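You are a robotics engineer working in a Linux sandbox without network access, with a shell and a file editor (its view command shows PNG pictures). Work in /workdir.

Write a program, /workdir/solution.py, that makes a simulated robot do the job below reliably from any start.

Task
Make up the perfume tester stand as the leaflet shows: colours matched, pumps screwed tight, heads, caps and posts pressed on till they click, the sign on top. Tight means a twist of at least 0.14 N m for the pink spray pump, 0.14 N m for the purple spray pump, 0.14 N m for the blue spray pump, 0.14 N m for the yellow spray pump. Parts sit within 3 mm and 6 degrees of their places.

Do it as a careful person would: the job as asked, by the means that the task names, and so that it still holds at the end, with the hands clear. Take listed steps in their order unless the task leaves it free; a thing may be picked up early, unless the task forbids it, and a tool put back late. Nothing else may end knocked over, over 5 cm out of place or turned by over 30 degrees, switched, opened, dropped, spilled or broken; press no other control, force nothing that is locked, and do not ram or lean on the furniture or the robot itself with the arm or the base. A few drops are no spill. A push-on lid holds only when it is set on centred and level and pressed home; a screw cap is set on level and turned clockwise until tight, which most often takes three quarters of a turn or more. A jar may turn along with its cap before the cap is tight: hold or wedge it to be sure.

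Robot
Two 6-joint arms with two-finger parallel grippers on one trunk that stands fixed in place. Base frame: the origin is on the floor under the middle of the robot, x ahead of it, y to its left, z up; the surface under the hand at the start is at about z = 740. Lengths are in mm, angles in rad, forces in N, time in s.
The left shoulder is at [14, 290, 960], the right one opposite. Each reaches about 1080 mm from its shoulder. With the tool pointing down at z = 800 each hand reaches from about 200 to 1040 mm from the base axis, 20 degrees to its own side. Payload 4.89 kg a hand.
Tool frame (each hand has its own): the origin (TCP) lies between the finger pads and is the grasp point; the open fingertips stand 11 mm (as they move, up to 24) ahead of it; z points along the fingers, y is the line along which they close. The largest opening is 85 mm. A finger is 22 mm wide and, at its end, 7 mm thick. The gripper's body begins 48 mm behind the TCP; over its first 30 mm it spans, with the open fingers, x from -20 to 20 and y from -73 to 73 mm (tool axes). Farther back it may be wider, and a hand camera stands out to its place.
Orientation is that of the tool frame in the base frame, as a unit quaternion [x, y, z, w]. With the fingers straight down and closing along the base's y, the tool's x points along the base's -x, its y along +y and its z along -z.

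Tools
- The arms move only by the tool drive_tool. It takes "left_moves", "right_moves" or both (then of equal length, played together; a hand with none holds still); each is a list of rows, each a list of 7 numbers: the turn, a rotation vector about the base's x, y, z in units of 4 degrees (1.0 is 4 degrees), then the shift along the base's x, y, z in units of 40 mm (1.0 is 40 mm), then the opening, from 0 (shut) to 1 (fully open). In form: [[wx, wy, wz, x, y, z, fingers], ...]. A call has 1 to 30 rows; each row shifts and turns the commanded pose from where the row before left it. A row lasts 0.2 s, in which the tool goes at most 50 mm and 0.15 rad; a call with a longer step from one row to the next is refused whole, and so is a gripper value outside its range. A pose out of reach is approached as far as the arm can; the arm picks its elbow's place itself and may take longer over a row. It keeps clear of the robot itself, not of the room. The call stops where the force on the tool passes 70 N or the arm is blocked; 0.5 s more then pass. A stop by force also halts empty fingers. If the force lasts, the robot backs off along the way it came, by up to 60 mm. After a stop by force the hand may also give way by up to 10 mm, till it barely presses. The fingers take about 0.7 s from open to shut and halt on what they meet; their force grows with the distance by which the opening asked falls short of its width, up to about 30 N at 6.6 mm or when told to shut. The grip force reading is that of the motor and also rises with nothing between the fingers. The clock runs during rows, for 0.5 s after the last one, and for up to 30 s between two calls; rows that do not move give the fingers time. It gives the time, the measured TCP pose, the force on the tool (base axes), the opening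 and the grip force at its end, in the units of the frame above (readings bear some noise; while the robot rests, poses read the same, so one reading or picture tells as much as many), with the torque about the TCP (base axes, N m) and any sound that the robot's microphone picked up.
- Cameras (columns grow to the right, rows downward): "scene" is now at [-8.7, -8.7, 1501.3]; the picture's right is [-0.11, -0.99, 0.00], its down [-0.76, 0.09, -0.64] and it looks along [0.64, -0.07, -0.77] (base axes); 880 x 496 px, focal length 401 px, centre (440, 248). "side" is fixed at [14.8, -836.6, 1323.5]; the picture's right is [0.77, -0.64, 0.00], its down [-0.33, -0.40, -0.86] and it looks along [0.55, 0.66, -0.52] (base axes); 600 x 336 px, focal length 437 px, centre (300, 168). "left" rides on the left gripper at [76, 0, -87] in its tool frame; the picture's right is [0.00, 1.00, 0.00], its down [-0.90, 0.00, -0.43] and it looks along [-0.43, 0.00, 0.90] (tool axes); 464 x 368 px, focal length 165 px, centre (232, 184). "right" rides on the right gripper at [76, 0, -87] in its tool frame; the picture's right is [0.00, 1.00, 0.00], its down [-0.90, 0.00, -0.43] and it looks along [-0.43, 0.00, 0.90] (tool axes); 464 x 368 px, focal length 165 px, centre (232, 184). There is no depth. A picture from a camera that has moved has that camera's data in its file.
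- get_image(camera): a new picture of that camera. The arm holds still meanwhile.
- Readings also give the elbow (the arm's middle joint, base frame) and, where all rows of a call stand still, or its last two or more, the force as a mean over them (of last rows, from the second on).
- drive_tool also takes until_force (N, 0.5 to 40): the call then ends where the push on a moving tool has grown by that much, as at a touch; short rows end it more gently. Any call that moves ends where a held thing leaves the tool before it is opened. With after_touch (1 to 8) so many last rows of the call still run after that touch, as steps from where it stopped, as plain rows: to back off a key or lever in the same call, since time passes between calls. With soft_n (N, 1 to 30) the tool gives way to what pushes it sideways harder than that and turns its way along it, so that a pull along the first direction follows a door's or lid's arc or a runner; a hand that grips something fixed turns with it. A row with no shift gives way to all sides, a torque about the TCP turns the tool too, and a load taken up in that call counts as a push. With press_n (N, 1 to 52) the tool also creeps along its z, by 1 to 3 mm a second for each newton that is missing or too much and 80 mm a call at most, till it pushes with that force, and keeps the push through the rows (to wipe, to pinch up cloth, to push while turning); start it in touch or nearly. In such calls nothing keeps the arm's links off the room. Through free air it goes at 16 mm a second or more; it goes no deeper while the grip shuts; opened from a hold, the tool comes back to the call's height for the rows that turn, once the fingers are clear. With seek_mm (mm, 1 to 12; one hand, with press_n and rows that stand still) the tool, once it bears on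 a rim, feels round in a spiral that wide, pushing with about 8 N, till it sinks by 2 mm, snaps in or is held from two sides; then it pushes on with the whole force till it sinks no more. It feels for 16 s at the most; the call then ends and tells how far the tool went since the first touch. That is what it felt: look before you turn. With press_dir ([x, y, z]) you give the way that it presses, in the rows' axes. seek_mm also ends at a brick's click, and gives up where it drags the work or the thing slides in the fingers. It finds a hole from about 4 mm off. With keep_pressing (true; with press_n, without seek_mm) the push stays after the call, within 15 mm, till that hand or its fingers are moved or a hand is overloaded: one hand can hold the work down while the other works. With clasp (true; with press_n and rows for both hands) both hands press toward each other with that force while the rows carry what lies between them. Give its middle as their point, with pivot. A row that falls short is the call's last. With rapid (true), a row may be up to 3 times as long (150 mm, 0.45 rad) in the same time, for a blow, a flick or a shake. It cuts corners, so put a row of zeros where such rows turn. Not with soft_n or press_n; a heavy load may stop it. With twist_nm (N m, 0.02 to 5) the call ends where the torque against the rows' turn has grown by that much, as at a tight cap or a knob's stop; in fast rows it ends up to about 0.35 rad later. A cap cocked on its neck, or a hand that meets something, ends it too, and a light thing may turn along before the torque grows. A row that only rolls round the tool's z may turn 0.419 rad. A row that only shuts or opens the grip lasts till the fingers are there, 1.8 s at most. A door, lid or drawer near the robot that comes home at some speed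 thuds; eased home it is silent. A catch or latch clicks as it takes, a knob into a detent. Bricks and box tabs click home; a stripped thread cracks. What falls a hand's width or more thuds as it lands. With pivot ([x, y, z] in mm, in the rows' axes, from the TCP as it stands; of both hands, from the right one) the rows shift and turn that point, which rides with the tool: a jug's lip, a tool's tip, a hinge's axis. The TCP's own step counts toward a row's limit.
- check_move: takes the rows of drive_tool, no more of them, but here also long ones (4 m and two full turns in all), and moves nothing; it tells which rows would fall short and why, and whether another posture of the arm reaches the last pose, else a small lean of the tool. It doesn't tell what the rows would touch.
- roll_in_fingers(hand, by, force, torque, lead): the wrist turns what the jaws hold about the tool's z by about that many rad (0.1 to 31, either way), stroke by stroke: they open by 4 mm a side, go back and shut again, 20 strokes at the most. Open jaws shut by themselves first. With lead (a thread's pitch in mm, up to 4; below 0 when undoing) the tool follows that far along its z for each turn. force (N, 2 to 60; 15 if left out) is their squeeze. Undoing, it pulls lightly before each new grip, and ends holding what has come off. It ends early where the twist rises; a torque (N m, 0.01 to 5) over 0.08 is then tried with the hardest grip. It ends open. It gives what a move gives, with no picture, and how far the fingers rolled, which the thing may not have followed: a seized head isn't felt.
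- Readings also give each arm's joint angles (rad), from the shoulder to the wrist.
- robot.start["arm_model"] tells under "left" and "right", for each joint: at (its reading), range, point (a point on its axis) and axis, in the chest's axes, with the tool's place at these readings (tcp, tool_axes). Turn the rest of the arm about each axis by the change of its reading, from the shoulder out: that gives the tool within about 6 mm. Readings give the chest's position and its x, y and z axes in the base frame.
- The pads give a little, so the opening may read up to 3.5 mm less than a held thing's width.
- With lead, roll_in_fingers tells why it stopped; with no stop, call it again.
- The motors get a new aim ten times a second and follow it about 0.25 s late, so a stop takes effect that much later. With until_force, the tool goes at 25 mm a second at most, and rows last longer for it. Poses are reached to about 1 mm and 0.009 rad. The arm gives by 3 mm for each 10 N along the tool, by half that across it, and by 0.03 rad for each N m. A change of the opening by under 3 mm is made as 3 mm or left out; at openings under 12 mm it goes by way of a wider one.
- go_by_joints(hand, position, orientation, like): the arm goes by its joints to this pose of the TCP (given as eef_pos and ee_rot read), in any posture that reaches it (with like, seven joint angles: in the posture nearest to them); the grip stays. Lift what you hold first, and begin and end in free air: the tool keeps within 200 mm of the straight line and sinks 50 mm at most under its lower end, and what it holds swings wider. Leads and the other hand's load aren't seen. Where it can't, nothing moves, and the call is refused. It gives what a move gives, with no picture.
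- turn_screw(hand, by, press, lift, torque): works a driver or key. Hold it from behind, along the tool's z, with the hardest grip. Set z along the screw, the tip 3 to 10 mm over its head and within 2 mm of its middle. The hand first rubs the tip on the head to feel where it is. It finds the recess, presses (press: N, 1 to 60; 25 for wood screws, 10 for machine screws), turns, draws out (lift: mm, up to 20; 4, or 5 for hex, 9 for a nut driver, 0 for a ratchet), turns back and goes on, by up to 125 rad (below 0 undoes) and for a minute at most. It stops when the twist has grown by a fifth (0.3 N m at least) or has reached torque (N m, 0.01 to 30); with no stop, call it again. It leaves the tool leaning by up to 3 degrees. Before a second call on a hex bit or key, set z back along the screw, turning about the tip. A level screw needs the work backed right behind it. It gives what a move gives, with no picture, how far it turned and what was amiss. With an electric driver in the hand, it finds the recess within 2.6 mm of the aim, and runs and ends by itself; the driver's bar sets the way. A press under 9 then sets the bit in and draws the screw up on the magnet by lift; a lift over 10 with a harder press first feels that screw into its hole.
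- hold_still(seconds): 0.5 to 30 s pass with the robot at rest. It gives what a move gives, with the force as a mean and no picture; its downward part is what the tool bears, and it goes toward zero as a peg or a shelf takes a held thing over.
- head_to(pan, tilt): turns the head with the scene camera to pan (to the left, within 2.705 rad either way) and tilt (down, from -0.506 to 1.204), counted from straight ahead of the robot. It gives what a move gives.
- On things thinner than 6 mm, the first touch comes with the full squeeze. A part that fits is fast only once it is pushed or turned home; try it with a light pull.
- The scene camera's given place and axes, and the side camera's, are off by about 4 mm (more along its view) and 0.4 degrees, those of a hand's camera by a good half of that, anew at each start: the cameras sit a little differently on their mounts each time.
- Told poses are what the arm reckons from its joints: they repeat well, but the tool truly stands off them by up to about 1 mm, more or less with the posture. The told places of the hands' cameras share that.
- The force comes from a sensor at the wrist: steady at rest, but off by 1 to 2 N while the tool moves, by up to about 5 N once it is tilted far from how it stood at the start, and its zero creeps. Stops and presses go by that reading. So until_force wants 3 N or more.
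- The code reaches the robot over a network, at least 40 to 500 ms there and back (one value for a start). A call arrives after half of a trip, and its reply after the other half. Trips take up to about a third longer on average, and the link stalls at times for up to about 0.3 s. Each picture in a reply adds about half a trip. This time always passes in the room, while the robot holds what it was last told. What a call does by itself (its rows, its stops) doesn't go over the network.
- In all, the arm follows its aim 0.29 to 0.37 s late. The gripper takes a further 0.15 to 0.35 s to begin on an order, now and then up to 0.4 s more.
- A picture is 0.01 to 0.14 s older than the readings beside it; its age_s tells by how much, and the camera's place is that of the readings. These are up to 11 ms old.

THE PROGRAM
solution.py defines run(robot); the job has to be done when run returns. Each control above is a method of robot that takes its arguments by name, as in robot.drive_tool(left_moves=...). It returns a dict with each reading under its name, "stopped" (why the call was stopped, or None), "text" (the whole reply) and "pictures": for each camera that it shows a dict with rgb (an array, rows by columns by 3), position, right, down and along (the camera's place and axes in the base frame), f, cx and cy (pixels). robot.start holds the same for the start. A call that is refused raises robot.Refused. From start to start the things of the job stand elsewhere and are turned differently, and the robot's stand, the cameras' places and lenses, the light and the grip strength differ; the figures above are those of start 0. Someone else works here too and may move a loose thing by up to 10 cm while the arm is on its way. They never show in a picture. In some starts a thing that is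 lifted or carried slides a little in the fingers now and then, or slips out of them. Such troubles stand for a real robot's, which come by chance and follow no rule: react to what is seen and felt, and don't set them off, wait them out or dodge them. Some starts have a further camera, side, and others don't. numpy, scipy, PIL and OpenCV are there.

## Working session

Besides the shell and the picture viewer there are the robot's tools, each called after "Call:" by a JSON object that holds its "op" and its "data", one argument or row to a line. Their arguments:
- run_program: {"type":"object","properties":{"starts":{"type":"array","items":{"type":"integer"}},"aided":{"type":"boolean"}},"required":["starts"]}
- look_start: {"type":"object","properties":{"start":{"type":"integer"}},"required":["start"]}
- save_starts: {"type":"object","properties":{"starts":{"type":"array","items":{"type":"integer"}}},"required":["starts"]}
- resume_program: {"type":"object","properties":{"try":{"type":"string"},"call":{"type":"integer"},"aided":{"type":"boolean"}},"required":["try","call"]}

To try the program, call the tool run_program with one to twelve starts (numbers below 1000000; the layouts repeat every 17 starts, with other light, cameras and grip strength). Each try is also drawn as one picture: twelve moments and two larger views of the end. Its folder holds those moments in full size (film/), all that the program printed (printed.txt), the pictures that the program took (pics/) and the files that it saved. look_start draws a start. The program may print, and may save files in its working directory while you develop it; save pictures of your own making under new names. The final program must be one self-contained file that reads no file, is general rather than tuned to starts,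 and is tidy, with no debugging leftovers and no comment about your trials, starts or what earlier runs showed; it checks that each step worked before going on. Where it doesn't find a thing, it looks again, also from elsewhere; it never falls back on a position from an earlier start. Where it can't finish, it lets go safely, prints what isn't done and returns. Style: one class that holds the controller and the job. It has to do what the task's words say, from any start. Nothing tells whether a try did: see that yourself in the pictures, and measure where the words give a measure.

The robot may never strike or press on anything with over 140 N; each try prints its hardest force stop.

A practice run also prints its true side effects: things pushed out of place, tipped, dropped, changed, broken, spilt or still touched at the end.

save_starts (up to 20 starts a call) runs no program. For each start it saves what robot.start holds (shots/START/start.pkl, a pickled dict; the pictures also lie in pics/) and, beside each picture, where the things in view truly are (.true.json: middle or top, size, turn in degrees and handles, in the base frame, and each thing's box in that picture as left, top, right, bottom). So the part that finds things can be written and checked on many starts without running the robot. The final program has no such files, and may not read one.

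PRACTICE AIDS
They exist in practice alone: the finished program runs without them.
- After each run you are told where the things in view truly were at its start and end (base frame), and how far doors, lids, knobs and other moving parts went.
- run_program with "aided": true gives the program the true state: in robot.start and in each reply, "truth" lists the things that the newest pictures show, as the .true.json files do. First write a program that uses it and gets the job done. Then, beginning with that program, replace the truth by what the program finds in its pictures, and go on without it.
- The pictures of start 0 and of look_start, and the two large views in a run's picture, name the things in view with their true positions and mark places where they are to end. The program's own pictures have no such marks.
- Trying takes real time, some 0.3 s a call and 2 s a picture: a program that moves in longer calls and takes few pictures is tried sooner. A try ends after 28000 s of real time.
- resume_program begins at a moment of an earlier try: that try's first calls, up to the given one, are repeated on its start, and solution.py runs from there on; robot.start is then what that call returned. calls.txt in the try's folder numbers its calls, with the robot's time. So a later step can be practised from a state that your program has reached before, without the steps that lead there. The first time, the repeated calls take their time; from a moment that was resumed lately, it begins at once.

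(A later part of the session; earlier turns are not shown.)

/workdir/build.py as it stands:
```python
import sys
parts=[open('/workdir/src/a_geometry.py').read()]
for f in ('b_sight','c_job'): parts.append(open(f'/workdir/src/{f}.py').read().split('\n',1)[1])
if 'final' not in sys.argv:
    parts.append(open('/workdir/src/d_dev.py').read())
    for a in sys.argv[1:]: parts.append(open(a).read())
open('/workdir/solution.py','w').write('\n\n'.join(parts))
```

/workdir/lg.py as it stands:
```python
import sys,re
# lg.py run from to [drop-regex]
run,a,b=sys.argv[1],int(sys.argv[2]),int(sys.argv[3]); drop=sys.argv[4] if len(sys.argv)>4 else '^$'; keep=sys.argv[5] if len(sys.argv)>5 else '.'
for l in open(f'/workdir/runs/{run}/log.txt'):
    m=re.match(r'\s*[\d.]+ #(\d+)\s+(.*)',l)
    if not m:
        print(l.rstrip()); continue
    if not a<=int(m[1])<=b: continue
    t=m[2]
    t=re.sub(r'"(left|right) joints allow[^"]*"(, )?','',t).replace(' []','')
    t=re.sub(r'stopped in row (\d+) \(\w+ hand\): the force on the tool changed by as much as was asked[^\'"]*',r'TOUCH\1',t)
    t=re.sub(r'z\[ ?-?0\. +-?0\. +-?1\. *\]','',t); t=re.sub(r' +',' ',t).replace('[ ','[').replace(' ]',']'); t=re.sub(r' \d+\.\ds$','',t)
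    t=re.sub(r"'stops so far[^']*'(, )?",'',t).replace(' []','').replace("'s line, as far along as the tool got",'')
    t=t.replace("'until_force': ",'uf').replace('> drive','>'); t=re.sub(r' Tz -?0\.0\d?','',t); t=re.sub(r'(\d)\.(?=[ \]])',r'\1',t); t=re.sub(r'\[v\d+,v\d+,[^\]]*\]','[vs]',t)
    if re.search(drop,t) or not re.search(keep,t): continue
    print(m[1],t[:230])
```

Call:
{"op": "run_program", "data": {
  "starts": [235,236,237,238,239,240,241,242,243,244,245,246]
}}

```text
start 235: the program ran to its end; ended at 1674 s after 606 calls; force stops 0; side effects: none; picture: runs/030_start235/film.png
truly, at the start (base frame, mm): tester stand middle [615.0, -104.0, 755.0], turned -5.0 degrees; pink perfume bottle middle [593.0, 135.0, 782.0], turned -112.0 degrees; purple perfume bottle middle [624.0, 243.0, 782.0], turned 1.0 degrees; blue perfume bottle middle [790.0, 60.0, 782.0], turned 82.0 degrees; yellow perfume bottle middle [514.0, 32.0, 782.0], turned 140.0 degrees; scent sign middle [850.0, 65.0, 765.0], turned 87.0 degrees; pink spray pump middle [849.0, -238.0, 755.0], turned -82.0 degrees; pink spray head middle [565.0, -228.0, 748.0], turned 12.0 degrees; pink dust cap middle [702.0, -239.0, 756.0], turned 96.0 degrees; purple spray pump middle [794.0, -142.0, 755.0], turned 58.0 degrees; purple spray head middle [678.0, -398.0, 748.0], turned 146.0 degrees; purple dust cap middle [895.0, -455.0, 756.0], turned -119.0 degrees; blue spray pump middle [527.0, -387.0, 755.0], turned -48.0 degrees; blue spray head middle [946.0, -340.0, 748.0], turned 37.0 degrees; blue dust cap middle [651.0, -247.0, 756.0], turned -66.0 degrees; yellow spray pump middle [543.0, -488.0, 755.0], turned 17.0 degrees
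truly, at the end (base frame, mm): tester stand middle [615.0, -104.0, 755.0], turned -5.0 degrees; pink perfume bottle middle [509.0, -118.0, 790.0], turned 175.0 degrees; purple perfume bottle middle [578.0, -124.0, 790.0], turned 87.0 degrees; blue perfume bottle middle [648.0, -130.0, 790.0], turned 87.0 degrees; yellow perfume bottle middle [717.0, -136.0, 790.0], turned 175.0 degrees; scent sign middle [618.0, -56.0, 910.0], turned 175.0 degrees; pink spray pump middle [509.0, -118.0, 809.0], turned 73.0 degrees; pink spray head middle [509.0, -118.0, 856.0], turned -85.0 degrees; pink dust cap middle [509.0, -118.0, 855.0], turned -141.0 degrees; purple spray pump middle [578.0, -124.0, 809.0], turned 65.0 degrees; purple spray head middle [578.0, -124.0, 856.0], turned 88.0 degrees; purple dust cap middle [578.0, -124.0, 855.0], turned 97.0 degrees; blue spray pump middle [648.0, -130.0, 809.0], turned -92.0 degrees; blue spray head middle [648.0, -130.0, 856.0], turned -73.0 degrees; blue dust cap middle [648.0, -130.0, 855.0], turned 92.0 degrees; yellow spray pump middle [717.0, -136.0, 809.0], turned -155.0 degrees
pink pump: it has moved
The stand is made up.

start 236: the program ran to its end; ended at 1802 s after 635 calls; force stops 0; side effects: none; picture: runs/030_start236/film.png
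truly, at the start (base frame, mm): tester stand middle [537.0, -47.0, 755.0], turned -138.0 degrees; pink perfume bottle middle [496.0, 140.0, 782.0], turned 122.0 degrees; purple perfume bottle middle [569.0, 207.0, 782.0], turned -15.0 degrees; blue perfume bottle middle [405.0, 232.0, 782.0], turned 93.0 degrees; yellow perfume bottle middle [646.0, 404.0, 782.0], turned 141.0 degrees; scent sign middle [751.0, 38.0, 765.0], turned 103.0 degrees; pink spray pump middle [618.0, -313.0, 755.0], turned 115.0 degrees; pink spray head middle [422.0, -284.0, 748.0], turned 137.0 degrees; pink dust cap middle [594.0, -402.0, 756.0], turned -81.0 degrees; purple spray pump middle [498.0, -360.0, 755.0], turned 136.0 degrees; purple spray head middle [411.0, -491.0, 748.0], turned -42.0 degrees; purple dust cap middle [550.0, -474.0, 756.0], turned -2.0 degrees; blue spray pump middle [827.0, -444.0, 755.0], turned -146.0 degrees; blue spray head middle [401.0, -325.0, 748.0], turned -66.0 degrees; blue dust cap middle [517.0, -252.0, 756.0], turned -63.0 degrees; yellow spray pump middle [744.0, -328.0, 755.0], turned 175.0 degrees
truly, at the end (base frame, mm): tester stand middle [537.0, -47.0, 755.0], turned -139.0 degrees; pink perfume bottle middle [599.0, 40.0, 790.0], turned 132.0 degrees; purple perfume bottle middle [548.0, -6.0, 790.0], turned 41.0 degrees; blue perfume bottle middle [496.0, -53.0, 790.0], turned 132.0 degrees; yellow perfume bottle middle [443.0, -99.0, 790.0], turned -138.0 degrees; scent sign middle [569.0, -84.0, 910.0], turned 41.0 degrees; pink spray pump middle [599.0, 40.0, 809.0], turned -159.0 degrees; pink dust cap middle [599.0, 40.0, 855.0], turned 55.0 degrees; purple spray pump middle [548.0, -6.0, 809.0], turned -43.0 degrees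; purple spray head middle [548.0, -6.0, 856.0], turned -175.0 degrees; purple dust cap middle [548.0, -6.0, 855.0], turned -69.0 degrees; blue spray pump middle [496.0, -53.0, 809.0], turned 161.0 degrees; blue spray head middle [496.0, -52.0, 856.0], turned 124.0 degrees; blue dust cap middle [496.0, -53.0, 855.0], turned -139.0 degrees; yellow spray pump middle [443.0, -99.0, 809.0], turned 164.0 degrees; yellow spray head middle [443.0, -99.0, 856.0], turned 88.0 degrees
The stand is made up.

start 237: the program ran to its end; ended at 1756 s after 653 calls; force stops 0; side effects: none; picture: runs/030_start237/film.png
truly, at the start (base frame, mm): tester stand middle [678.0, 11.0, 755.0], turned 176.0 degrees; pink perfume bottle middle [567.0, 391.0, 782.0], turned -90.0 degrees; purple perfume bottle middle [925.0, 137.0, 782.0], turned -112.0 degrees; blue perfume bottle middle [703.0, 500.0, 782.0], turned -144.0 degrees; yellow perfume bottle middle [640.0, 325.0, 782.0], turned -32.0 degrees; scent sign middle [872.0, -26.0, 765.0], turned 92.0 degrees; pink spray pump middle [927.0, -371.0, 755.0], turned 39.0 degrees; pink spray head middle [635.0, -424.0, 748.0], turned 137.0 degrees; pink dust cap middle [840.0, -460.0, 756.0], turned 152.0 degrees; purple spray pump middle [870.0, -252.0, 755.0], turned -77.0 degrees; purple spray head middle [626.0, -306.0, 748.0], turned -134.0 degrees; purple dust cap middle [925.0, -168.0, 756.0], turned -34.0 degrees; blue spray pump middle [666.0, -221.0, 755.0], turned -100.0 degrees; blue spray head middle [835.0, -506.0, 748.0], turned 133.0 degrees; blue dust cap middle [706.0, -316.0, 756.0], turned 84.0 degrees; yellow spray pump middle [594.0, -218.0, 755.0], turned -104.0 degrees
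truly, at the end (base frame, mm): tester stand middle [678.0, 11.0, 755.0], turned 176.0 degrees; pink perfume bottle middle [784.0, 27.0, 790.0], turned 176.0 degrees; purple perfume bottle middle [714.0, 32.0, 790.0], turned -94.0 degrees; blue perfume bottle middle [644.0, 37.0, 790.0], turned 86.0 degrees; yellow perfume bottle middle [576.0, 42.0, 790.0], turned -94.0 degrees; scent sign middle [674.0, -37.0, 910.0], turned -5.0 degrees; pink spray pump middle [784.0, 27.0, 809.0], turned -100.0 degrees; pink spray head middle [784.0, 27.0, 856.0], turned -179.0 degrees; pink dust cap middle [784.0, 27.0, 855.0], turned -96.0 degrees; purple spray pump middle [714.0, 32.0, 809.0], turned 76.0 degrees; purple spray head middle [714.0, 32.0, 856.0], turned -105.0 degrees; purple dust cap middle [714.0, 32.0, 855.0], turned 61.0 degrees; blue spray pump middle [644.0, 37.0, 809.0], turned -94.0 degrees; blue dust cap middle [644.0, 37.0, 855.0], turned 139.0 degrees; yellow spray pump middle [576.0, 42.0, 809.0], turned -118.0 degrees; yellow spray head middle [576.0, 42.0, 856.0], turned 134.0 degrees
blue pump: it isn't fast yet
The stand is made up.

start 238: the program ran to its end; ended at 1809 s after 649 calls; force stops 0; side effects: none; picture: runs/030_start238/film.png
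truly, at the start (base frame, mm): tester stand middle [540.0, -130.0, 755.0], turned 104.0 degrees; pink perfume bottle middle [534.0, 92.0, 782.0], turned -8.0 degrees; purple perfume bottle middle [797.0, 361.0, 782.0], turned -41.0 degrees; blue perfume bottle middle [543.0, 329.0, 782.0], turned -146.0 degrees; yellow perfume bottle middle [508.0, 169.0, 782.0], turned 57.0 degrees; scent sign middle [688.0, 145.0, 765.0], turned -179.0 degrees; pink spray pump middle [477.0, -446.0, 755.0], turned 67.0 degrees; pink spray head middle [462.0, -344.0, 748.0], turned 118.0 degrees; pink dust cap middle [785.0, -382.0, 756.0], turned -77.0 degrees; purple spray pump middle [616.0, -464.0, 755.0], turned 93.0 degrees; purple spray head middle [538.0, -323.0, 748.0], turned 175.0 degrees; purple dust cap middle [611.0, -341.0, 756.0], turned 123.0 degrees; blue spray pump middle [833.0, -88.0, 755.0], turned 109.0 degrees; blue spray head middle [768.0, -435.0, 748.0], turned 115.0 degrees; blue dust cap middle [659.0, -606.0, 756.0], turned 32.0 degrees; yellow spray pump middle [726.0, -186.0, 755.0], turned 59.0 degrees
truly, at the end (base frame, mm): tester stand middle [540.0, -130.0, 755.0], turned 104.0 degrees; pink perfume bottle middle [589.0, -225.0, 790.0], turned -165.0 degrees; purple perfume bottle middle [573.0, -158.0, 790.0], turned 14.0 degrees; blue perfume bottle middle [555.0, -90.0, 790.0], turned -165.0 degrees; yellow perfume bottle middle [538.0, -21.0, 790.0], turned 15.0 degrees; scent sign middle [494.0, -141.0, 910.0], turned 104.0 degrees; pink spray pump middle [589.0, -225.0, 809.0], turned -81.0 degrees; pink spray head middle [589.0, -225.0, 856.0], turned -68.0 degrees; pink dust cap middle [589.0, -225.0, 855.0], turned -138.0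 degrees; purple spray pump middle [573.0, -158.0, 809.0], turned 179.0 degrees; purple spray head middle [573.0, -158.0, 856.0], turned -9.0 degrees; purple dust cap middle [573.0, -158.0, 855.0], turned 94.0 degrees; blue spray pump middle [555.0, -90.0, 809.0], turned 179.0 degrees; blue dust cap middle [555.0, -90.0, 855.0], turned 58.0 degrees; yellow spray pump middle [538.0, -21.0, 809.0], turned -163.0 degrees; yellow spray head middle [538.0, -21.0, 856.0], turned 177.0 degrees
the post: stopped in row 3 (left hand): the held thing left the tool; the commanded pose is now the measured one
The stand is made up.

start 239: the program ran to its end; ended at 1721 s after 580 calls; force stops 0; side effects: none; picture: runs/030_start239/film.png
truly, at the start (base frame, mm): tester stand middle [621.0, 43.0, 755.0], turned -90.0 degrees; pink perfume bottle middle [746.0, 243.0, 782.0], turned -89.0 degrees; purple perfume bottle middle [475.0, 251.0, 782.0], turned -101.0 degrees; blue perfume bottle middle [557.0, 465.0, 782.0], turned 142.0 degrees; yellow perfume bottle middle [681.0, 489.0, 782.0], turned 73.0 degrees; scent sign middle [760.0, 26.0, 765.0], turned 99.0 degrees; pink spray pump middle [481.0, -172.0, 755.0], turned -33.0 degrees; pink spray head middle [650.0, -192.0, 748.0], turned 75.0 degrees; pink dust cap middle [868.0, -293.0, 756.0], turned 19.0 degrees; purple spray pump middle [711.0, -294.0, 793.0], turned 105.0 degrees; purple spray head middle [494.0, 26.0, 748.0], turned 145.0 degrees; purple dust cap middle [470.0, -299.0, 756.0], turned 163.0 degrees; blue spray pump middle [547.0, -483.0, 755.0], turned -9.0 degrees; blue spray head middle [519.0, -52.0, 748.0], turned -45.0 degrees; blue dust cap middle [587.0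, -272.0, 756.0], turned 22.0 degrees; yellow spray pump middle [628.0, -353.0, 755.0], turned -79.0 degrees
truly, at the end (base frame, mm): tester stand middle [621.0, 43.0, 755.0], turned -90.0 degrees; pink perfume bottle middle [596.0, 147.0, 790.0], turned -90.0 degrees; purple perfume bottle middle [597.0, 77.0, 790.0], turned -179.0 degrees; blue perfume bottle middle [597.0, 7.0, 790.0], turned 91.0 degrees; yellow perfume bottle middle [598.0, -62.0, 790.0], turned 1.0 degrees; scent sign middle [669.0, 44.0, 910.0], turned 90.0 degrees; pink spray pump middle [596.0, 147.0, 809.0], turned -164.0 degrees; pink spray head middle [596.0, 147.0, 856.0], turned -147.0 degrees; pink dust cap middle [596.0, 147.0, 855.0], turned -158.0 degrees; purple spray pump middle [597.0, 77.0, 809.0], turned 60.0 degrees; purple spray head middle [597.0, 77.0, 856.0], turned -28.0 degrees; purple dust cap middle [597.0, 77.0, 855.0], turned 19.0 degrees; blue spray pump middle [597.0, 7.0, 809.0], turned -175.0 degrees; blue spray head middle [597.0, 7.0, 856.0], turned 45.0 degrees; blue dust cap middle [597.0, 7.0, 855.0], turned 75.0 degrees; yellow spray pump middle [598.0, -62.0, 809.0], turned -88.0 degrees
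The stand is made up.

start 240: the program ran to its end; ended at 1965 s after 757 calls; force stops 0; side effects: none; picture: runs/030_start240/film.png
truly, at the start (base frame, mm): tester stand middle [662.0, -50.0, 755.0], turned -90.0 degrees; pink perfume bottle middle [830.0, 130.0, 782.0], turned 81.0 degrees; purple perfume bottle middle [541.0, 197.0, 782.0], turned 79.0 degrees; blue perfume bottle middle [554.0, 118.0, 782.0], turned 37.0 degrees; yellow perfume bottle middle [651.0, 182.0, 782.0], turned 45.0 degrees; scent sign middle [836.0, -51.0, 765.0], turned 127.0 degrees; pink spray pump middle [555.0, -52.0, 754.0], turned -10.0 degrees; pink spray head middle [574.0, -398.0, 748.0], turned -43.0 degrees; pink dust cap middle [542.0, -261.0, 756.0], turned 40.0 degrees; purple spray pump middle [783.0, -225.0, 755.0], turned -45.0 degrees; purple spray head middle [913.0, -276.0, 748.0], turned -179.0 degrees; purple dust cap middle [675.0, -367.0, 756.0], turned -83.0 degrees; blue spray pump middle [539.0, 18.0, 754.0], turned 160.0 degrees; blue spray head middle [608.0, -328.0, 748.0], turned -95.0 degrees; blue dust cap middle [564.0, -489.0, 756.0], turned -98.0 degrees; yellow spray pump middle [676.0, -271.0, 755.0], turned -62.0 degrees
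truly, at the end (base frame, mm): tester stand middle [662.0, -50.0, 755.0], turned -90.0 degrees; pink perfume bottle middle [637.0, 55.0, 790.0], turned 90.0 degrees; purple perfume bottle middle [639.0, -14.0, 790.0], turned 91.0 degrees; blue perfume bottle middle [638.0, -85.0, 790.0], turned 91.0 degrees; yellow perfume bottle middle [638.0, -155.0, 790.0], turned 0.0 degrees; scent sign middle [710.0, -51.0, 910.0], turned -90.0 degrees; pink spray pump middle [637.0, 55.0, 809.0], turned -143.0 degrees; pink spray head middle [637.0, 55.0, 856.0], turned 38.0 degrees; pink dust cap middle [637.0, 55.0, 855.0], turned -104.0 degrees; purple spray pump middle [639.0, -14.0, 809.0], turned -156.0 degrees; purple spray head middle [639.0, -14.0, 856.0], turned 51.0 degrees; purple dust cap middle [639.0, -14.0, 855.0], turned -91.0 degrees; blue spray pump middle [638.0, -85.0, 809.0], turned -173.0 degrees; blue spray head middle [638.0, -85.0, 856.0], turned 0.0 degrees; blue dust cap middle [638.0, -85.0, 855.0], turned -83.0 degrees; yellow spray pump middle [638.0, -155.0, 809.0], turned 145.0 degrees
purple bottle: stopped in row 8 (left hand): the held thing left the tool; the commanded pose is now the measured one
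purple cap: it has moved
blue cap: it sits askew in the fingers
blue cap: it sits askew in the fingers
The stand is made up.

start 241: the program ran to its end; ended at 1807 s after 636 calls; force stops 0; side effects: none; picture: runs/030_start241/film.png
truly, at the start (base frame, mm): tester stand middle [661.0, -83.0, 755.0], turned -90.0 degrees; pink perfume bottle middle [948.0, 255.0, 782.0], turned 93.0 degrees; purple perfume bottle middle [578.0, 305.0, 782.0], turned 80.0 degrees; blue perfume bottle middle [550.0, 126.0, 782.0], turned -92.0 degrees; yellow perfume bottle middle [795.0, 360.0, 782.0], turned 124.0 degrees; scent sign middle [847.0, -46.0, 765.0], turned -112.0 degrees; pink spray pump middle [788.0, -580.0, 755.0], turned -69.0 degrees; pink spray head middle [571.0, -491.0, 748.0], turned 90.0 degrees; pink dust cap middle [534.0, -11.0, 756.0], turned -152.0 degrees; purple spray pump middle [699.0, -463.0, 755.0], turned -152.0 degrees; purple spray head middle [594.0, -607.0, 748.0], turned -178.0 degrees; purple dust cap middle [855.0, -428.0, 756.0], turned -174.0 degrees; blue spray pump middle [530.0, -195.0, 755.0], turned -133.0 degrees; blue spray head middle [831.0, -360.0, 748.0], turned 42.0 degrees; blue dust cap middle [697.0, -377.0, 756.0], turned -54.0 degrees; yellow spray pump middle [625.0, -284.0, 755.0], turned -54.0 degrees
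truly, at the end (base frame, mm): tester stand middle [661.0, -84.0, 755.0], turned -90.0 degrees; pink perfume bottle middle [636.0, 21.0, 790.0], turned 0.0 degrees; purple perfume bottle middle [636.0, -49.0, 790.0], turned 90.0 degrees; blue perfume bottle middle [638.0, -119.0, 790.0], turned -89.0 degrees; yellow perfume bottle middle [638.0, -188.0, 790.0], turned 91.0 degrees; scent sign middle [709.0, -84.0, 910.0], turned -90.0 degrees; pink spray pump middle [636.0, 21.0, 809.0], turned 171.0 degrees; pink spray head middle [636.0, 21.0, 856.0], turned 133.0 degrees; pink dust cap middle [636.0, 21.0, 855.0], turned -72.0 degrees; purple spray pump middle [636.0, -49.0, 809.0], turned -174.0 degrees; purple spray head middle [636.0, -49.0, 856.0], turned 120.0 degrees; purple dust cap middle [636.0, -49.0, 855.0], turned -69.0 degrees; blue spray pump middle [638.0, -119.0, 809.0], turned 165.0 degrees; blue dust cap middle [638.0, -119.0, 855.0], turned -122.0 degrees; yellow spray pump middle [638.0, -188.0, 809.0], turned -177.0 degrees; yellow spray head middle [638.0, -188.0, 856.0], turned -54.0 degrees
The stand is made up.

start 242: the program ran to its end; ended at 1501 s after 593 calls; force stops 0; side effects: none; picture: runs/030_start242/film.png
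truly, at the start (base frame, mm): tester stand middle [586.0, -85.0, 755.0], turned -92.0 degrees; pink perfume bottle middle [625.0, 151.0, 782.0], turned 34.0 degrees; purple perfume bottle middle [592.0, 456.0, 782.0], turned -78.0 degrees; blue perfume bottle middle [813.0, 221.0, 782.0], turned 64.0 degrees; yellow perfume bottle middle [483.0, 167.0, 782.0], turned 157.0 degrees; scent sign middle [726.0, -89.0, 765.0], turned -109.0 degrees; pink spray pump middle [690.0, -552.0, 755.0], turned 29.0 degrees; pink spray head middle [591.0, -361.0, 748.0], turned 126.0 degrees; pink dust cap middle [503.0, -439.0, 756.0], turned 12.0 degrees; purple spray pump middle [711.0, -482.0, 755.0], turned 14.0 degrees; purple spray head middle [481.0, -79.0, 748.0], turned -138.0 degrees; purple dust cap middle [526.0, -541.0, 756.0], turned -109.0 degrees; blue spray pump middle [409.0, -42.0, 755.0], turned 40.0 degrees; blue spray head middle [556.0, -469.0, 748.0], turned 101.0 degrees; blue dust cap middle [464.0, -143.0, 756.0], turned -161.0 degrees; yellow spray pump middle [523.0, -294.0, 755.0], turned 153.0 degrees
truly, at the end (base frame, mm): tester stand middle [585.0, -85.0, 755.0], turned -92.0 degrees; pink perfume bottle middle [565.0, 20.0, 790.0], turned -92.0 degrees; purple perfume bottle middle [563.0, -49.0, 790.0], turned -93.0 degrees; blue perfume bottle middle [561.0, -119.0, 790.0], turned -1.0 degrees; yellow perfume bottle middle [558.0, -190.0, 790.0], turned 89.0 degrees; scent sign middle [634.0, -88.0, 910.0], turned -92.0 degrees; pink spray pump middle [565.0, 20.0, 809.0], turned -179.0 degrees; pink spray head middle [565.0, 20.0, 856.0], turned -125.0 degrees; pink dust cap middle [565.0, 20.0, 855.0], turned 148.0 degrees;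 purple spray pump middle [563.0, -49.0, 809.0], turned -179.0 degrees; purple spray head middle [563.0, -49.0, 856.0], turned -71.0 degrees; purple dust cap middle [563.0, -49.0, 855.0], turned -63.0 degrees; blue spray pump middle [561.0, -119.0, 809.0], turned -180.0 degrees; blue spray head middle [561.0, -119.0, 856.0], turned -139.0 degrees; blue dust cap middle [561.0, -119.0, 855.0], turned 168.0 degrees; yellow spray pump middle [558.0, -190.0, 809.0], turned -102.0 degrees
The stand is made up.

start 243: the program ran to its end; ended at 1714 s after 605 calls; force stops 0; side effects: none; picture: runs/030_start243/film.png
truly, at the start (base frame, mm): tester stand middle [583.0, 10.0, 755.0], turned -64.0 degrees; pink perfume bottle middle [775.0, 395.0, 782.0], turned -133.0 degrees; purple perfume bottle middle [581.0, 253.0, 782.0], turned 126.0 degrees; blue perfume bottle middle [495.0, 400.0, 782.0], turned 34.0 degrees; yellow perfume bottle middle [560.0, 538.0, 782.0], turned 85.0 degrees; scent sign middle [784.0, -13.0, 765.0], turned -71.0 degrees; pink spray pump middle [551.0, -369.0, 755.0], turned -111.0 degrees; pink spray head middle [615.0, -414.0, 748.0], turned -6.0 degrees; pink dust cap middle [429.0, -144.0, 756.0], turned 94.0 degrees; purple spray pump middle [487.0, -244.0, 755.0], turned 77.0 degrees; purple spray head middle [648.0, -519.0, 748.0], turned -133.0 degrees; purple dust cap middle [612.0, -307.0, 756.0], turned 85.0 degrees; blue spray pump middle [486.0, -370.0, 755.0], turned -98.0 degrees; blue spray head middle [650.0, -190.0, 748.0], turned -84.0 degrees; blue dust cap middle [555.0, -220.0, 756.0], turned -130.0 degrees; yellow spray pump middle [831.0, -452.0, 755.0], turned -162.0 degrees
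truly, at the end (base frame, mm): tester stand middle [583.0, 10.0, 755.0], turned -64.0 degrees; pink perfume bottle middle [515.0, 93.0, 790.0], turned -153.0 degrees; purple perfume bottle middle [547.0, 31.0, 790.0], turned -154.0 degrees; blue perfume bottle middle [576.0, -33.0, 790.0], turned 26.0 degrees; yellow perfume bottle middle [608.0, -95.0, 790.0], turned 27.0 degrees; scent sign middle [626.0, 32.0, 910.0], turned -64.0 degrees; pink spray pump middle [515.0, 93.0, 809.0], turned -153.0 degrees; pink dust cap middle [515.0, 93.0, 855.0], turned -65.0 degrees; purple spray pump middle [547.0, 31.0, 809.0], turned -152.0 degrees; purple dust cap middle [547.0, 31.0, 855.0], turned 38.0 degrees; blue spray pump middle [576.0, -33.0, 809.0], turned -148.0 degrees; blue dust cap middle [576.0, -33.0, 855.0], turned -34.0 degrees; yellow spray pump middle [608.0, -95.0, 809.0], turned -137.0 degrees; yellow dust cap middle [608.0, -95.0, 855.0], turned 157.0 degrees; brass post middle [573.0, 139.0, 830.0], turned 27.0 degrees; brass post middle [679.0, -76.0, 830.0], turned -135.0 degrees
pink head: it has moved
The stand is made up.

start 244: the program ran to its end; ended at 1610 s after 623 calls; force stops 0; side effects: none; picture: runs/030_start244/film.png
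truly, at the start (base frame, mm): tester stand middle [706.0, -164.0, 755.0], turned -78.0 degrees; pink perfume bottle middle [616.0, 310.0, 782.0], turned -113.0 degrees; purple perfume bottle middle [704.0, 90.0, 782.0], turned 18.0 degrees; blue perfume bottle middle [575.0, -118.0, 782.0], turned -74.0 degrees; yellow perfume bottle middle [534.0, 80.0, 782.0], turned -51.0 degrees; scent sign middle [879.0, 27.0, 765.0], turned -84.0 degrees; pink spray pump middle [556.0, -301.0, 755.0], turned -78.0 degrees; pink spray head middle [600.0, -397.0, 748.0], turned -51.0 degrees; pink dust cap middle [852.0, -220.0, 756.0], turned 40.0 degrees; purple spray pump middle [500.0, -612.0, 755.0], turned -81.0 degrees; purple spray head middle [835.0, -321.0, 748.0], turned -44.0 degrees; purple dust cap middle [830.0, -566.0, 756.0], turned 125.0 degrees; blue spray pump middle [910.0, -581.0, 755.0], turned 148.0 degrees; blue spray head middle [708.0, -583.0, 748.0], turned -179.0 degrees; blue dust cap middle [501.0, -161.0, 756.0], turned -139.0 degrees; yellow spray pump middle [528.0, -411.0, 755.0], turned 34.0 degrees
truly, at the end (base frame, mm): tester stand middle [706.0, -164.0, 755.0], turned -78.0 degrees; pink perfume bottle middle [662.0, -66.0, 790.0], turned -167.0 degrees; purple perfume bottle middle [676.0, -133.0, 790.0], turned -78.0 degrees; blue perfume bottle middle [690.0, -203.0, 790.0], turned 102.0 degrees; yellow perfume bottle middle [704.0, -271.0, 790.0], turned 104.0 degrees; scent sign middle [753.0, -154.0, 910.0], turned 102.0 degrees; pink spray pump middle [662.0, -66.0, 809.0], turned -166.0 degrees; pink spray head middle [662.0, -66.0, 856.0], turned 38.0 degrees; pink dust cap middle [662.0, -66.0, 855.0], turned 14.0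 degrees; purple spray pump middle [676.0, -133.0, 809.0], turned -164.0 degrees; purple spray head middle [676.0, -133.0, 856.0], turned 77.0 degrees; purple dust cap middle [676.0, -133.0, 855.0], turned -131.0 degrees; blue spray pump middle [690.0, -203.0, 809.0], turned -168.0 degrees; blue spray head middle [690.0, -203.0, 856.0], turned -101.0 degrees; blue dust cap middle [690.0, -203.0, 855.0], turned 44.0 degrees; yellow spray pump middle [704.0, -271.0, 809.0], turned -151.0 degrees
The stand is made up.

start 245: the program ran to its end; ended at 1710 s after 639 calls; force stops 0; side effects: none; picture: runs/030_start245/film.png
truly, at the start (base frame, mm): tester stand middle [538.0, -38.0, 755.0], turned -87.0 degrees; pink perfume bottle middle [517.0, 325.0, 782.0], turned 91.0 degrees; purple perfume bottle middle [479.0, 158.0, 782.0], turned -66.0 degrees; blue perfume bottle middle [675.0, 2.0, 782.0], turned -144.0 degrees; yellow perfume bottle middle [455.0, 222.0, 782.0], turned 110.0 degrees; scent sign middle [735.0, 198.0, 765.0], turned -87.0 degrees; pink spray pump middle [784.0, -390.0, 755.0], turned 134.0 degrees; pink spray head middle [394.0, -111.0, 748.0], turned 146.0 degrees; pink dust cap middle [472.0, -440.0, 756.0], turned -53.0 degrees; purple spray pump middle [590.0, -588.0, 755.0], turned 6.0 degrees; purple spray head middle [581.0, -366.0, 748.0], turned -58.0 degrees; purple dust cap middle [586.0, -227.0, 756.0], turned -13.0 degrees; blue spray pump middle [482.0, -250.0, 755.0], turned 48.0 degrees; blue spray head middle [587.0, -441.0, 748.0], turned -91.0 degrees; blue dust cap middle [733.0, -103.0, 756.0], turned -28.0 degrees; yellow spray pump middle [760.0, -259.0, 755.0], turned -136.0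 degrees
truly, at the end (base frame, mm): tester stand middle [538.0, -38.0, 755.0], turned -87.0 degrees; pink perfume bottle middle [507.0, 65.0, 790.0], turned 4.0 degrees; purple perfume bottle middle [512.0, -4.0, 790.0], turned -85.0 degrees; blue perfume bottle middle [516.0, -74.0, 790.0], turned -176.0 degrees; yellow perfume bottle middle [520.0, -144.0, 790.0], turned 4.0 degrees; scent sign middle [586.0, -35.0, 910.0], turned 93.0 degrees; pink spray pump middle [507.0, 65.0, 809.0], turned -63.0 degrees; pink spray head middle [507.0, 65.0, 856.0], turned 66.0 degrees; pink dust cap middle [507.0, 65.0, 855.0], turned -12.0 degrees; purple spray pump middle [512.0, -4.0, 809.0], turned -160.0 degrees; purple spray head middle [512.0, -4.0, 857.0], turned 68.0 degrees; purple dust cap middle [512.0, -4.0, 855.0], turned -132.0 degrees; blue spray pump middle [516.0, -74.0, 809.0], turned -149.0 degrees; blue spray head middle [516.0, -74.0, 856.0], turned 46.0 degrees; blue dust cap middle [516.0, -74.0, 855.0], turned -98.0 degrees; yellow spray pump middle [520.0, -144.0, 809.0], turned 147.0 degrees
pink pump: it has moved
The stand is made up.

start 246: the program ran to its end; ended at 1822 s after 634 calls; force stops 0; side effects: none; picture: runs/030_start246/film.png
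truly, at the start (base frame, mm): tester stand middle [644.0, 31.0, 755.0], turned -100.0 degrees; pink perfume bottle middle [663.0, 306.0, 782.0], turned 148.0 degrees; purple perfume bottle middle [592.0, 288.0, 782.0], turned 65.0 degrees; blue perfume bottle middle [506.0, 30.0, 782.0], turned -22.0 degrees; yellow perfume bottle middle [737.0, 240.0, 782.0], turned -108.0 degrees; scent sign middle [852.0, 176.0, 765.0], turned -97.0 degrees; pink spray pump middle [598.0, -218.0, 755.0], turned 135.0 degrees; pink spray head middle [519.0, -191.0, 748.0], turned -141.0 degrees; pink dust cap middle [668.0, -308.0, 756.0], turned 37.0 degrees; purple spray pump middle [863.0, -153.0, 755.0], turned 171.0 degrees; purple spray head middle [501.0, -101.0, 748.0], turned 51.0 degrees; purple dust cap middle [943.0, -366.0, 756.0], turned -178.0 degrees; blue spray pump middle [581.0, -404.0, 755.0], turned -15.0 degrees; blue spray head middle [856.0, -256.0, 748.0], turned -40.0 degrees; blue dust cap middle [780.0, 71.0, 756.0], turned -6.0 degrees; yellow spray pump middle [509.0, -280.0, 755.0], turned -38.0 degrees
truly, at the end (base frame, mm): tester stand middle [645.0, 31.0, 755.0], turned -100.0 degrees; pink perfume bottle middle [640.0, 139.0, 790.0], turned -100.0 degrees; purple perfume bottle middle [627.0, 69.0, 790.0], turned 170.0 degrees; blue perfume bottle middle [615.0, 1.0, 790.0], turned -10.0 degrees; yellow perfume bottle middle [602.0, -68.0, 790.0], turned 170.0 degrees; scent sign middle [693.0, 23.0, 910.0], turned -100.0 degrees; pink spray pump middle [640.0, 139.0, 809.0], turned -175.0 degrees; pink spray head middle [640.0, 139.0, 856.0], turned -21.0 degrees; pink dust cap middle [640.0, 139.0, 855.0], turned -19.0 degrees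; purple spray pump middle [627.0, 69.0, 809.0], turned 149.0 degrees; purple spray head middle [627.0, 69.0, 856.0], turned -143.0 degrees; purple dust cap middle [627.0, 69.0, 855.0], turned -123.0 degrees; blue spray pump middle [615.0, 1.0, 809.0], turned 174.0 degrees; blue spray head middle [615.0, 1.0, 856.0], turned 147.0 degrees; blue dust cap middle [615.0, 1.0, 855.0], turned -127.0 degrees; yellow spray pump middle [602.0, -68.0, 809.0], turned -129.0 degrees
pink cap: it has moved
The stand is made up.
```

```bash
cd /workdir; export OMP_NUM_THREADS=1; python dev/screws.py 030; cat dev/screws.py; n=$(grep -m1 "isn't fast" runs/030_start237/log.txt | sed -E 's/.*#([0-9]+).*/\1/'); python lg.py 030_start237 $((n-12)) $((n+14)) 'stand|below|^look' | cut -c1-200
```

```text
235 T0.1 18.7 z851.7 | T0.4 18.8 z852.8 | T-0.4 18.1 z851.2 | T-0.5 19.0 z851.8 snaps 10  Fmax 25.5
236 T-0.7 18.7 z851.3 | T0.4 18.9 z851.9 | T-0.3 18.7 z850.4 | T-0.7 18.8 z850.8 snaps 10  Fmax 28.4
237 T0.3 18.6 z851.7 | T4.4 18.6 z852.2 | T-0.6 0.2 z852.6 | T0.6 18.8 z851.9 | T-0.4 18.9 z852.1 snaps 10  Fmax 28.4
238 T-0.5 18.9 z851.2 | T-0.6 18.7 z851.1 | T1.9 18.9 z851.8 | T0.2 18.8 z851.8 snaps 10  Fmax 25.8
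239 T-0.4 18.7 z852.2 | T-0.4 18.2 z852.3 | T-0.2 18.4 z851.4 | T-0.3 18.3 z852.3 snaps 10  Fmax 30.0
240 T-0.6 18.9 z850.5 | T0.9 18.9 z851.1 | T-0.4 18.7 z851.5 | T-0.5 18.8 z851.1 snaps 10  Fmax 26.8
241 T-0.5 18.7 z851.2 | T-0.8 18.8 z851.0 | T-0.8 18.7 z850.2 | T-0.7 18.7 z851.5 snaps 10  Fmax 29.5
242 T-0.4 18.9 z851.2 | T-0.5 18.7 z851.2 | T2.0 18.8 z851.4 | T-0.0 18.6 z851.8 snaps 10  Fmax 29.8
243 T-1.1 18.6 z851.4 | T-0.2 18.3 z850.5 | T-0.2 18.9 z849.8 | T-0.4 18.7 z851.2 snaps 10  Fmax 32.1
244 T-0.4 18.5 z852.8 | T0.5 18.7 z852.0 | T-0.4 18.7 z851.3 | T-0.6 18.9 z852.4 snaps 10  Fmax 27.2
245 T-0.5 18.7 z851.6 | T1.7 18.4 z851.8 | T-0.4 18.7 z852.1 | T-0.4 18.6 z850.6 snaps 10  Fmax 29.5
246 T0.5 18.4 z851.6 | T1.8 18.4 z851.3 | T-0.5 18.3 z851.7 | T-0.8 18.7 z851.3 snaps 10  Fmax 27.2
import sys,re,glob
for f in sorted(glob.glob(f'/workdir/runs/{sys.argv[1]}*/log.txt')):
    out=[];cur=None; s=open(f).read()
    for l in s.split('\n'):
        if re.search(r'\d +screw ',l): cur=dict(h=[],rad=0,z=None); out.append(cur)
        elif re.search(r'\d +advance ',l): cur=None
        if cur is None: continue
        m=re.search(r'inspect \w+ pump (\w+) h (\S+)',l)
        if m: cur['h'].append(m[1][0]+m[2][:-1])
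        m=re.search(r'roll_.*?\} \[\S+ \S+ (\S+)\].*fingers rolled: ([\d.]+)',l)
        if m: cur['rad']+=float(m[2]); cur['z']=m[1]
    print(f.split('/')[3][9:],' | '.join(f"{c['h'][-1:] and c['h'][-1]} {c['rad']:.1f} z{c['z']}" for c in out),'snaps',s.count('heard: snap'),set(re.findall('heard: ([a-z ,]*)',s))-{'snap'} or '', 'Fmax',max(abs(float(x)) for m in re.findall(r' F \[([^\]]*)\]',s) for x in m.split(',')))
192 > r 3 [645.7, 37.3, 892.0] F [0.2, 0.6, 0.4] w 41.9 0.0
193 > r 11 {uf6} [645.5, 36.7, 853.4] F [0.8, 0.6, 0.0] w 41.9 0.1
194 > r 2 [645.6, 36.8, 853.4] F [-0.1, 1.3, 0.0] w 28.8 36.9
195 > roll_ r 0 {'by': 8, 'force': 30, 'torque': 0.2, 'lead': 3} [645.5, 37.8, 849.8] F [0.2, 0.8, 0.4] w 44.0 0.0 ['fingers rolled: 7.994', 'strokes: 4']
196 > r 2 [645.5, 37.8, 849.8] F [0.4, 0.9, 0.3] w 44.0 0.0
197 > r 2 [645.6, 37.7, 852.8] F [0.6, 0.9, -0.4] w 44.0 0.1
198 > roll_ r 0 {'by': 8, 'force': 30, 'torque': 0.2, 'lead': 3} [646.8, 38.3, 850.1] F [0.0, 0.7, 0.4] w 44.0 0.1 ['fingers rolled: 7.994', 'strokes: 4']
199 > r 2 [646.8, 38.3, 850.1] F [0.1, 0.8, 0.4] w 44.0 0.0
200 > r 2 [646.9, 37.4, 852.6] F [0.3, 1.0, 0.3] w 44.0 0.0
201 > roll_ r 0 {'by': 8, 'force': 30, 'torque': 0.2, 'lead': 3} [646.3, 38.9, 852.2] F [0.0, 1.1, 0.1] w 43.5 0.2 ['fingers rolled: 2.653', 'strokes: 4', 'stopped: the twist at the wrist rose to the 
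202 > r 2 [646.3, 38.9, 852.2] F [0.1, 1.5, 0.3] w 43.5 0.0
202 release right
203 > r 5 [646.3, 38.8, 896.7] F [0.0, 1.0, -0.5] w 43.5 0.1
204 sight_seat blue pump [0.26 -0.16 0]
204 best_fit blue pump [v57] sup 0.62 col 0.16 d[-1.11 -0.98 4.44] r[-1.64 1.6 0]
204 inspect blue pump True h 4.44
204 !! advance RuntimeError("it isn't fast yet")
204 recover 
204 release right
205 > r 5 [646.9, 39.4, 941.9] F [-0.1, 1.4, -0.5] w 43.5 0.1
205 advance blue pump None
205 screw blue pump
205 from_above blue pump 10 42
206 > r 10 [645.4, 37.6, 902.8] F [0.1, 1.2, 0.0] w 43.5 0.1
207 sight_seat blue pump [0.51 -0.31 0]
207 best_fit blue pump [v58] sup 0.67 col 0.05 d[-0.13 -0.01 -0.92] r[0 -0 0]
207 inspect blue pump True h -0.92
208 > r 4 [646.6, 37.6, 882.8] F [-0.2, 1.0, 0.5] w 43.5 0.1
209 > r 9 {uf6} [646.2, 37.6, 852.4] F [0.2, 0.9, 0.1] w 43.5 0.1
210 > r 2 [646.3, 37.6, 852.5] F [0.3, 0.8, 0.5] w 28.8 37.4
211 > roll_ r 0 {'by': 8, 'force': 30, 'torque': 0.2, 'lead': 3} [646.2, 37.3, 852.6] F [-0.1, 1.0, 0.0] w 42.9 0.1 ['fingers rolled: 0.227', 'strokes: 2', 'stopped: the twist at the wrist rose to the
212 > r 2 [646.2, 37.3, 852.6] F [-0.1, 0.9, 0.1] w 42.9 0.1
212 release right
213 > r 5 [646.1, 37.5, 897.9] F [0.4, 0.9, -0.4] w 42.9 0.1
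214 sight_seat blue pump [0.56 0.14 0]
214 best_fit blue pump [v59] sup 0.68 col 0.01 d[-0.25 -0.32 -0.65] r[0 -0 0]
214 inspect blue pump True h -0.65
214 advance pink pump plan(pink pump right RELAY cost=6.9 w=29.4 lean=-90 at=[949.31 -353.91 766.59]y38.8)
214 fetch plan(pink pump right RELAY cost=6.9 w=29.4 lean=-90 at=[949.31 -353.91 766.59]y38.8)
215 > r 15 [949.1, -354.1, 866.2] F [-0.1, 1.1, 0.0] w 38.1 0.0
216 best_fit pink pump [v60] sup 0.88 col 0.77 d[-2.18 -1.6 0] r[0 -0 0.7]
216 sight pink pump right -> True
217 > r 3 {uf5} [947.9, -355.5, 856.2] F [-0.1, 1.3, 0.2] w 38.1 0.1
218 > r 13 {uf5} [947.9, -355.6, 796.3] F [0.5, 1.3, 0.6] w 38.1 0.1
```

```bash
cd /workdir; cp -r src /tmp/src_v11; python build.py final; wc -l solution.py; awk 'length>120{print FILENAME": "FNR": "length}' solution.py; python -m pyflakes solution.py 2>&1 | head; python -m pycodestyle --max-line-length=120 solution.py 2>&1 | head -5; grep -n "open(\|pickle\|truth\|import \|print(\|#" solution.py | cut -c1-160; python - <<'E'
import ast,re
s=open('/workdir/solution.py').read(); t=ast.parse(s)
names=[n.name for n in ast.walk(t) if isinstance(n,ast.FunctionDef)]+[x.id for n in t.body if isinstance(n,ast.Assign) for tt in n.targets for x in ast.walk(tt) if isinstance(x,ast.Name)]
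print('unused:',[n for n in names if len(re.findall(r'\b'+n+r'\b',s))<2])
print([n.name for n in t.body if isinstance(n,ast.ClassDef)]); print(re.findall(r'\n{4,}',s), [i for i,l in enumerate(s.split('\n')) if l!=l.rstrip()])
E
```

```text
1567 solution.py
python3.13: No module named pyflakes
python3.13: No module named pycodestyle
7:import contextlib
8:import copy
9:import functools
10:import itertools
11:from types import SimpleNamespace as Record
13:import cv2
14:import numpy as np
15:from numpy.linalg import inv, norm
16:from scipy.spatial import ConvexHull, cKDTree
17:from scipy.spatial.transform import Rotation
25:# ---------------------------------------------------------------- poses
86:# ---------------------------------------------------------------- solid models
250:GRIPS = {  # the stretch of the axis that the pads may take, the width there, the tool's best lean from it, a cost
255:ENDS = {  # the length of what may be held by its two ends, and how far the fingertips then reach past its axis
288:# ---------------------------------------------------------------- arm
319:# ---------------------------------------------------------------- pictures
321:HUES = {  # ranges of hue and of saturation, with the table taken as grey
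568:# ---------------------------------------------------------------- the job
570:SEATING = {  # in the leaflet's order: heights over the seat at the last look, on the rim, surely inside and at rest;
571:    # the spacing of tries on the rim; the force to feel with and the most that a click may take
584:TWIST = 0.2  # N m, well over what counts as tight
585:TUBE = 52  # under this height over its seat, a pump's tube is in the bottle
587:DROP = 6  # the most by which a part may be let go over the table
588:MARGIN = 25  # from other things while crossing the table
589:CARRY = 15  # a row's length with a load
590:CLEAR = 0.43  # the share of a thing's edges that has to be seen where its model has them
670:    # ------------------------------------------------------------ moving
820:    # ------------------------------------------------------------ seeing
1109:    # ------------------------------------------------------------ grasping
1306:    # ------------------------------------------------------------ assembling
1536:            print(f"{name}: {trouble}")
1563:        print(f"Not done: {left}" if left else "The stand is made up.")
unused: ['__init__']
['Job']
[] []
```

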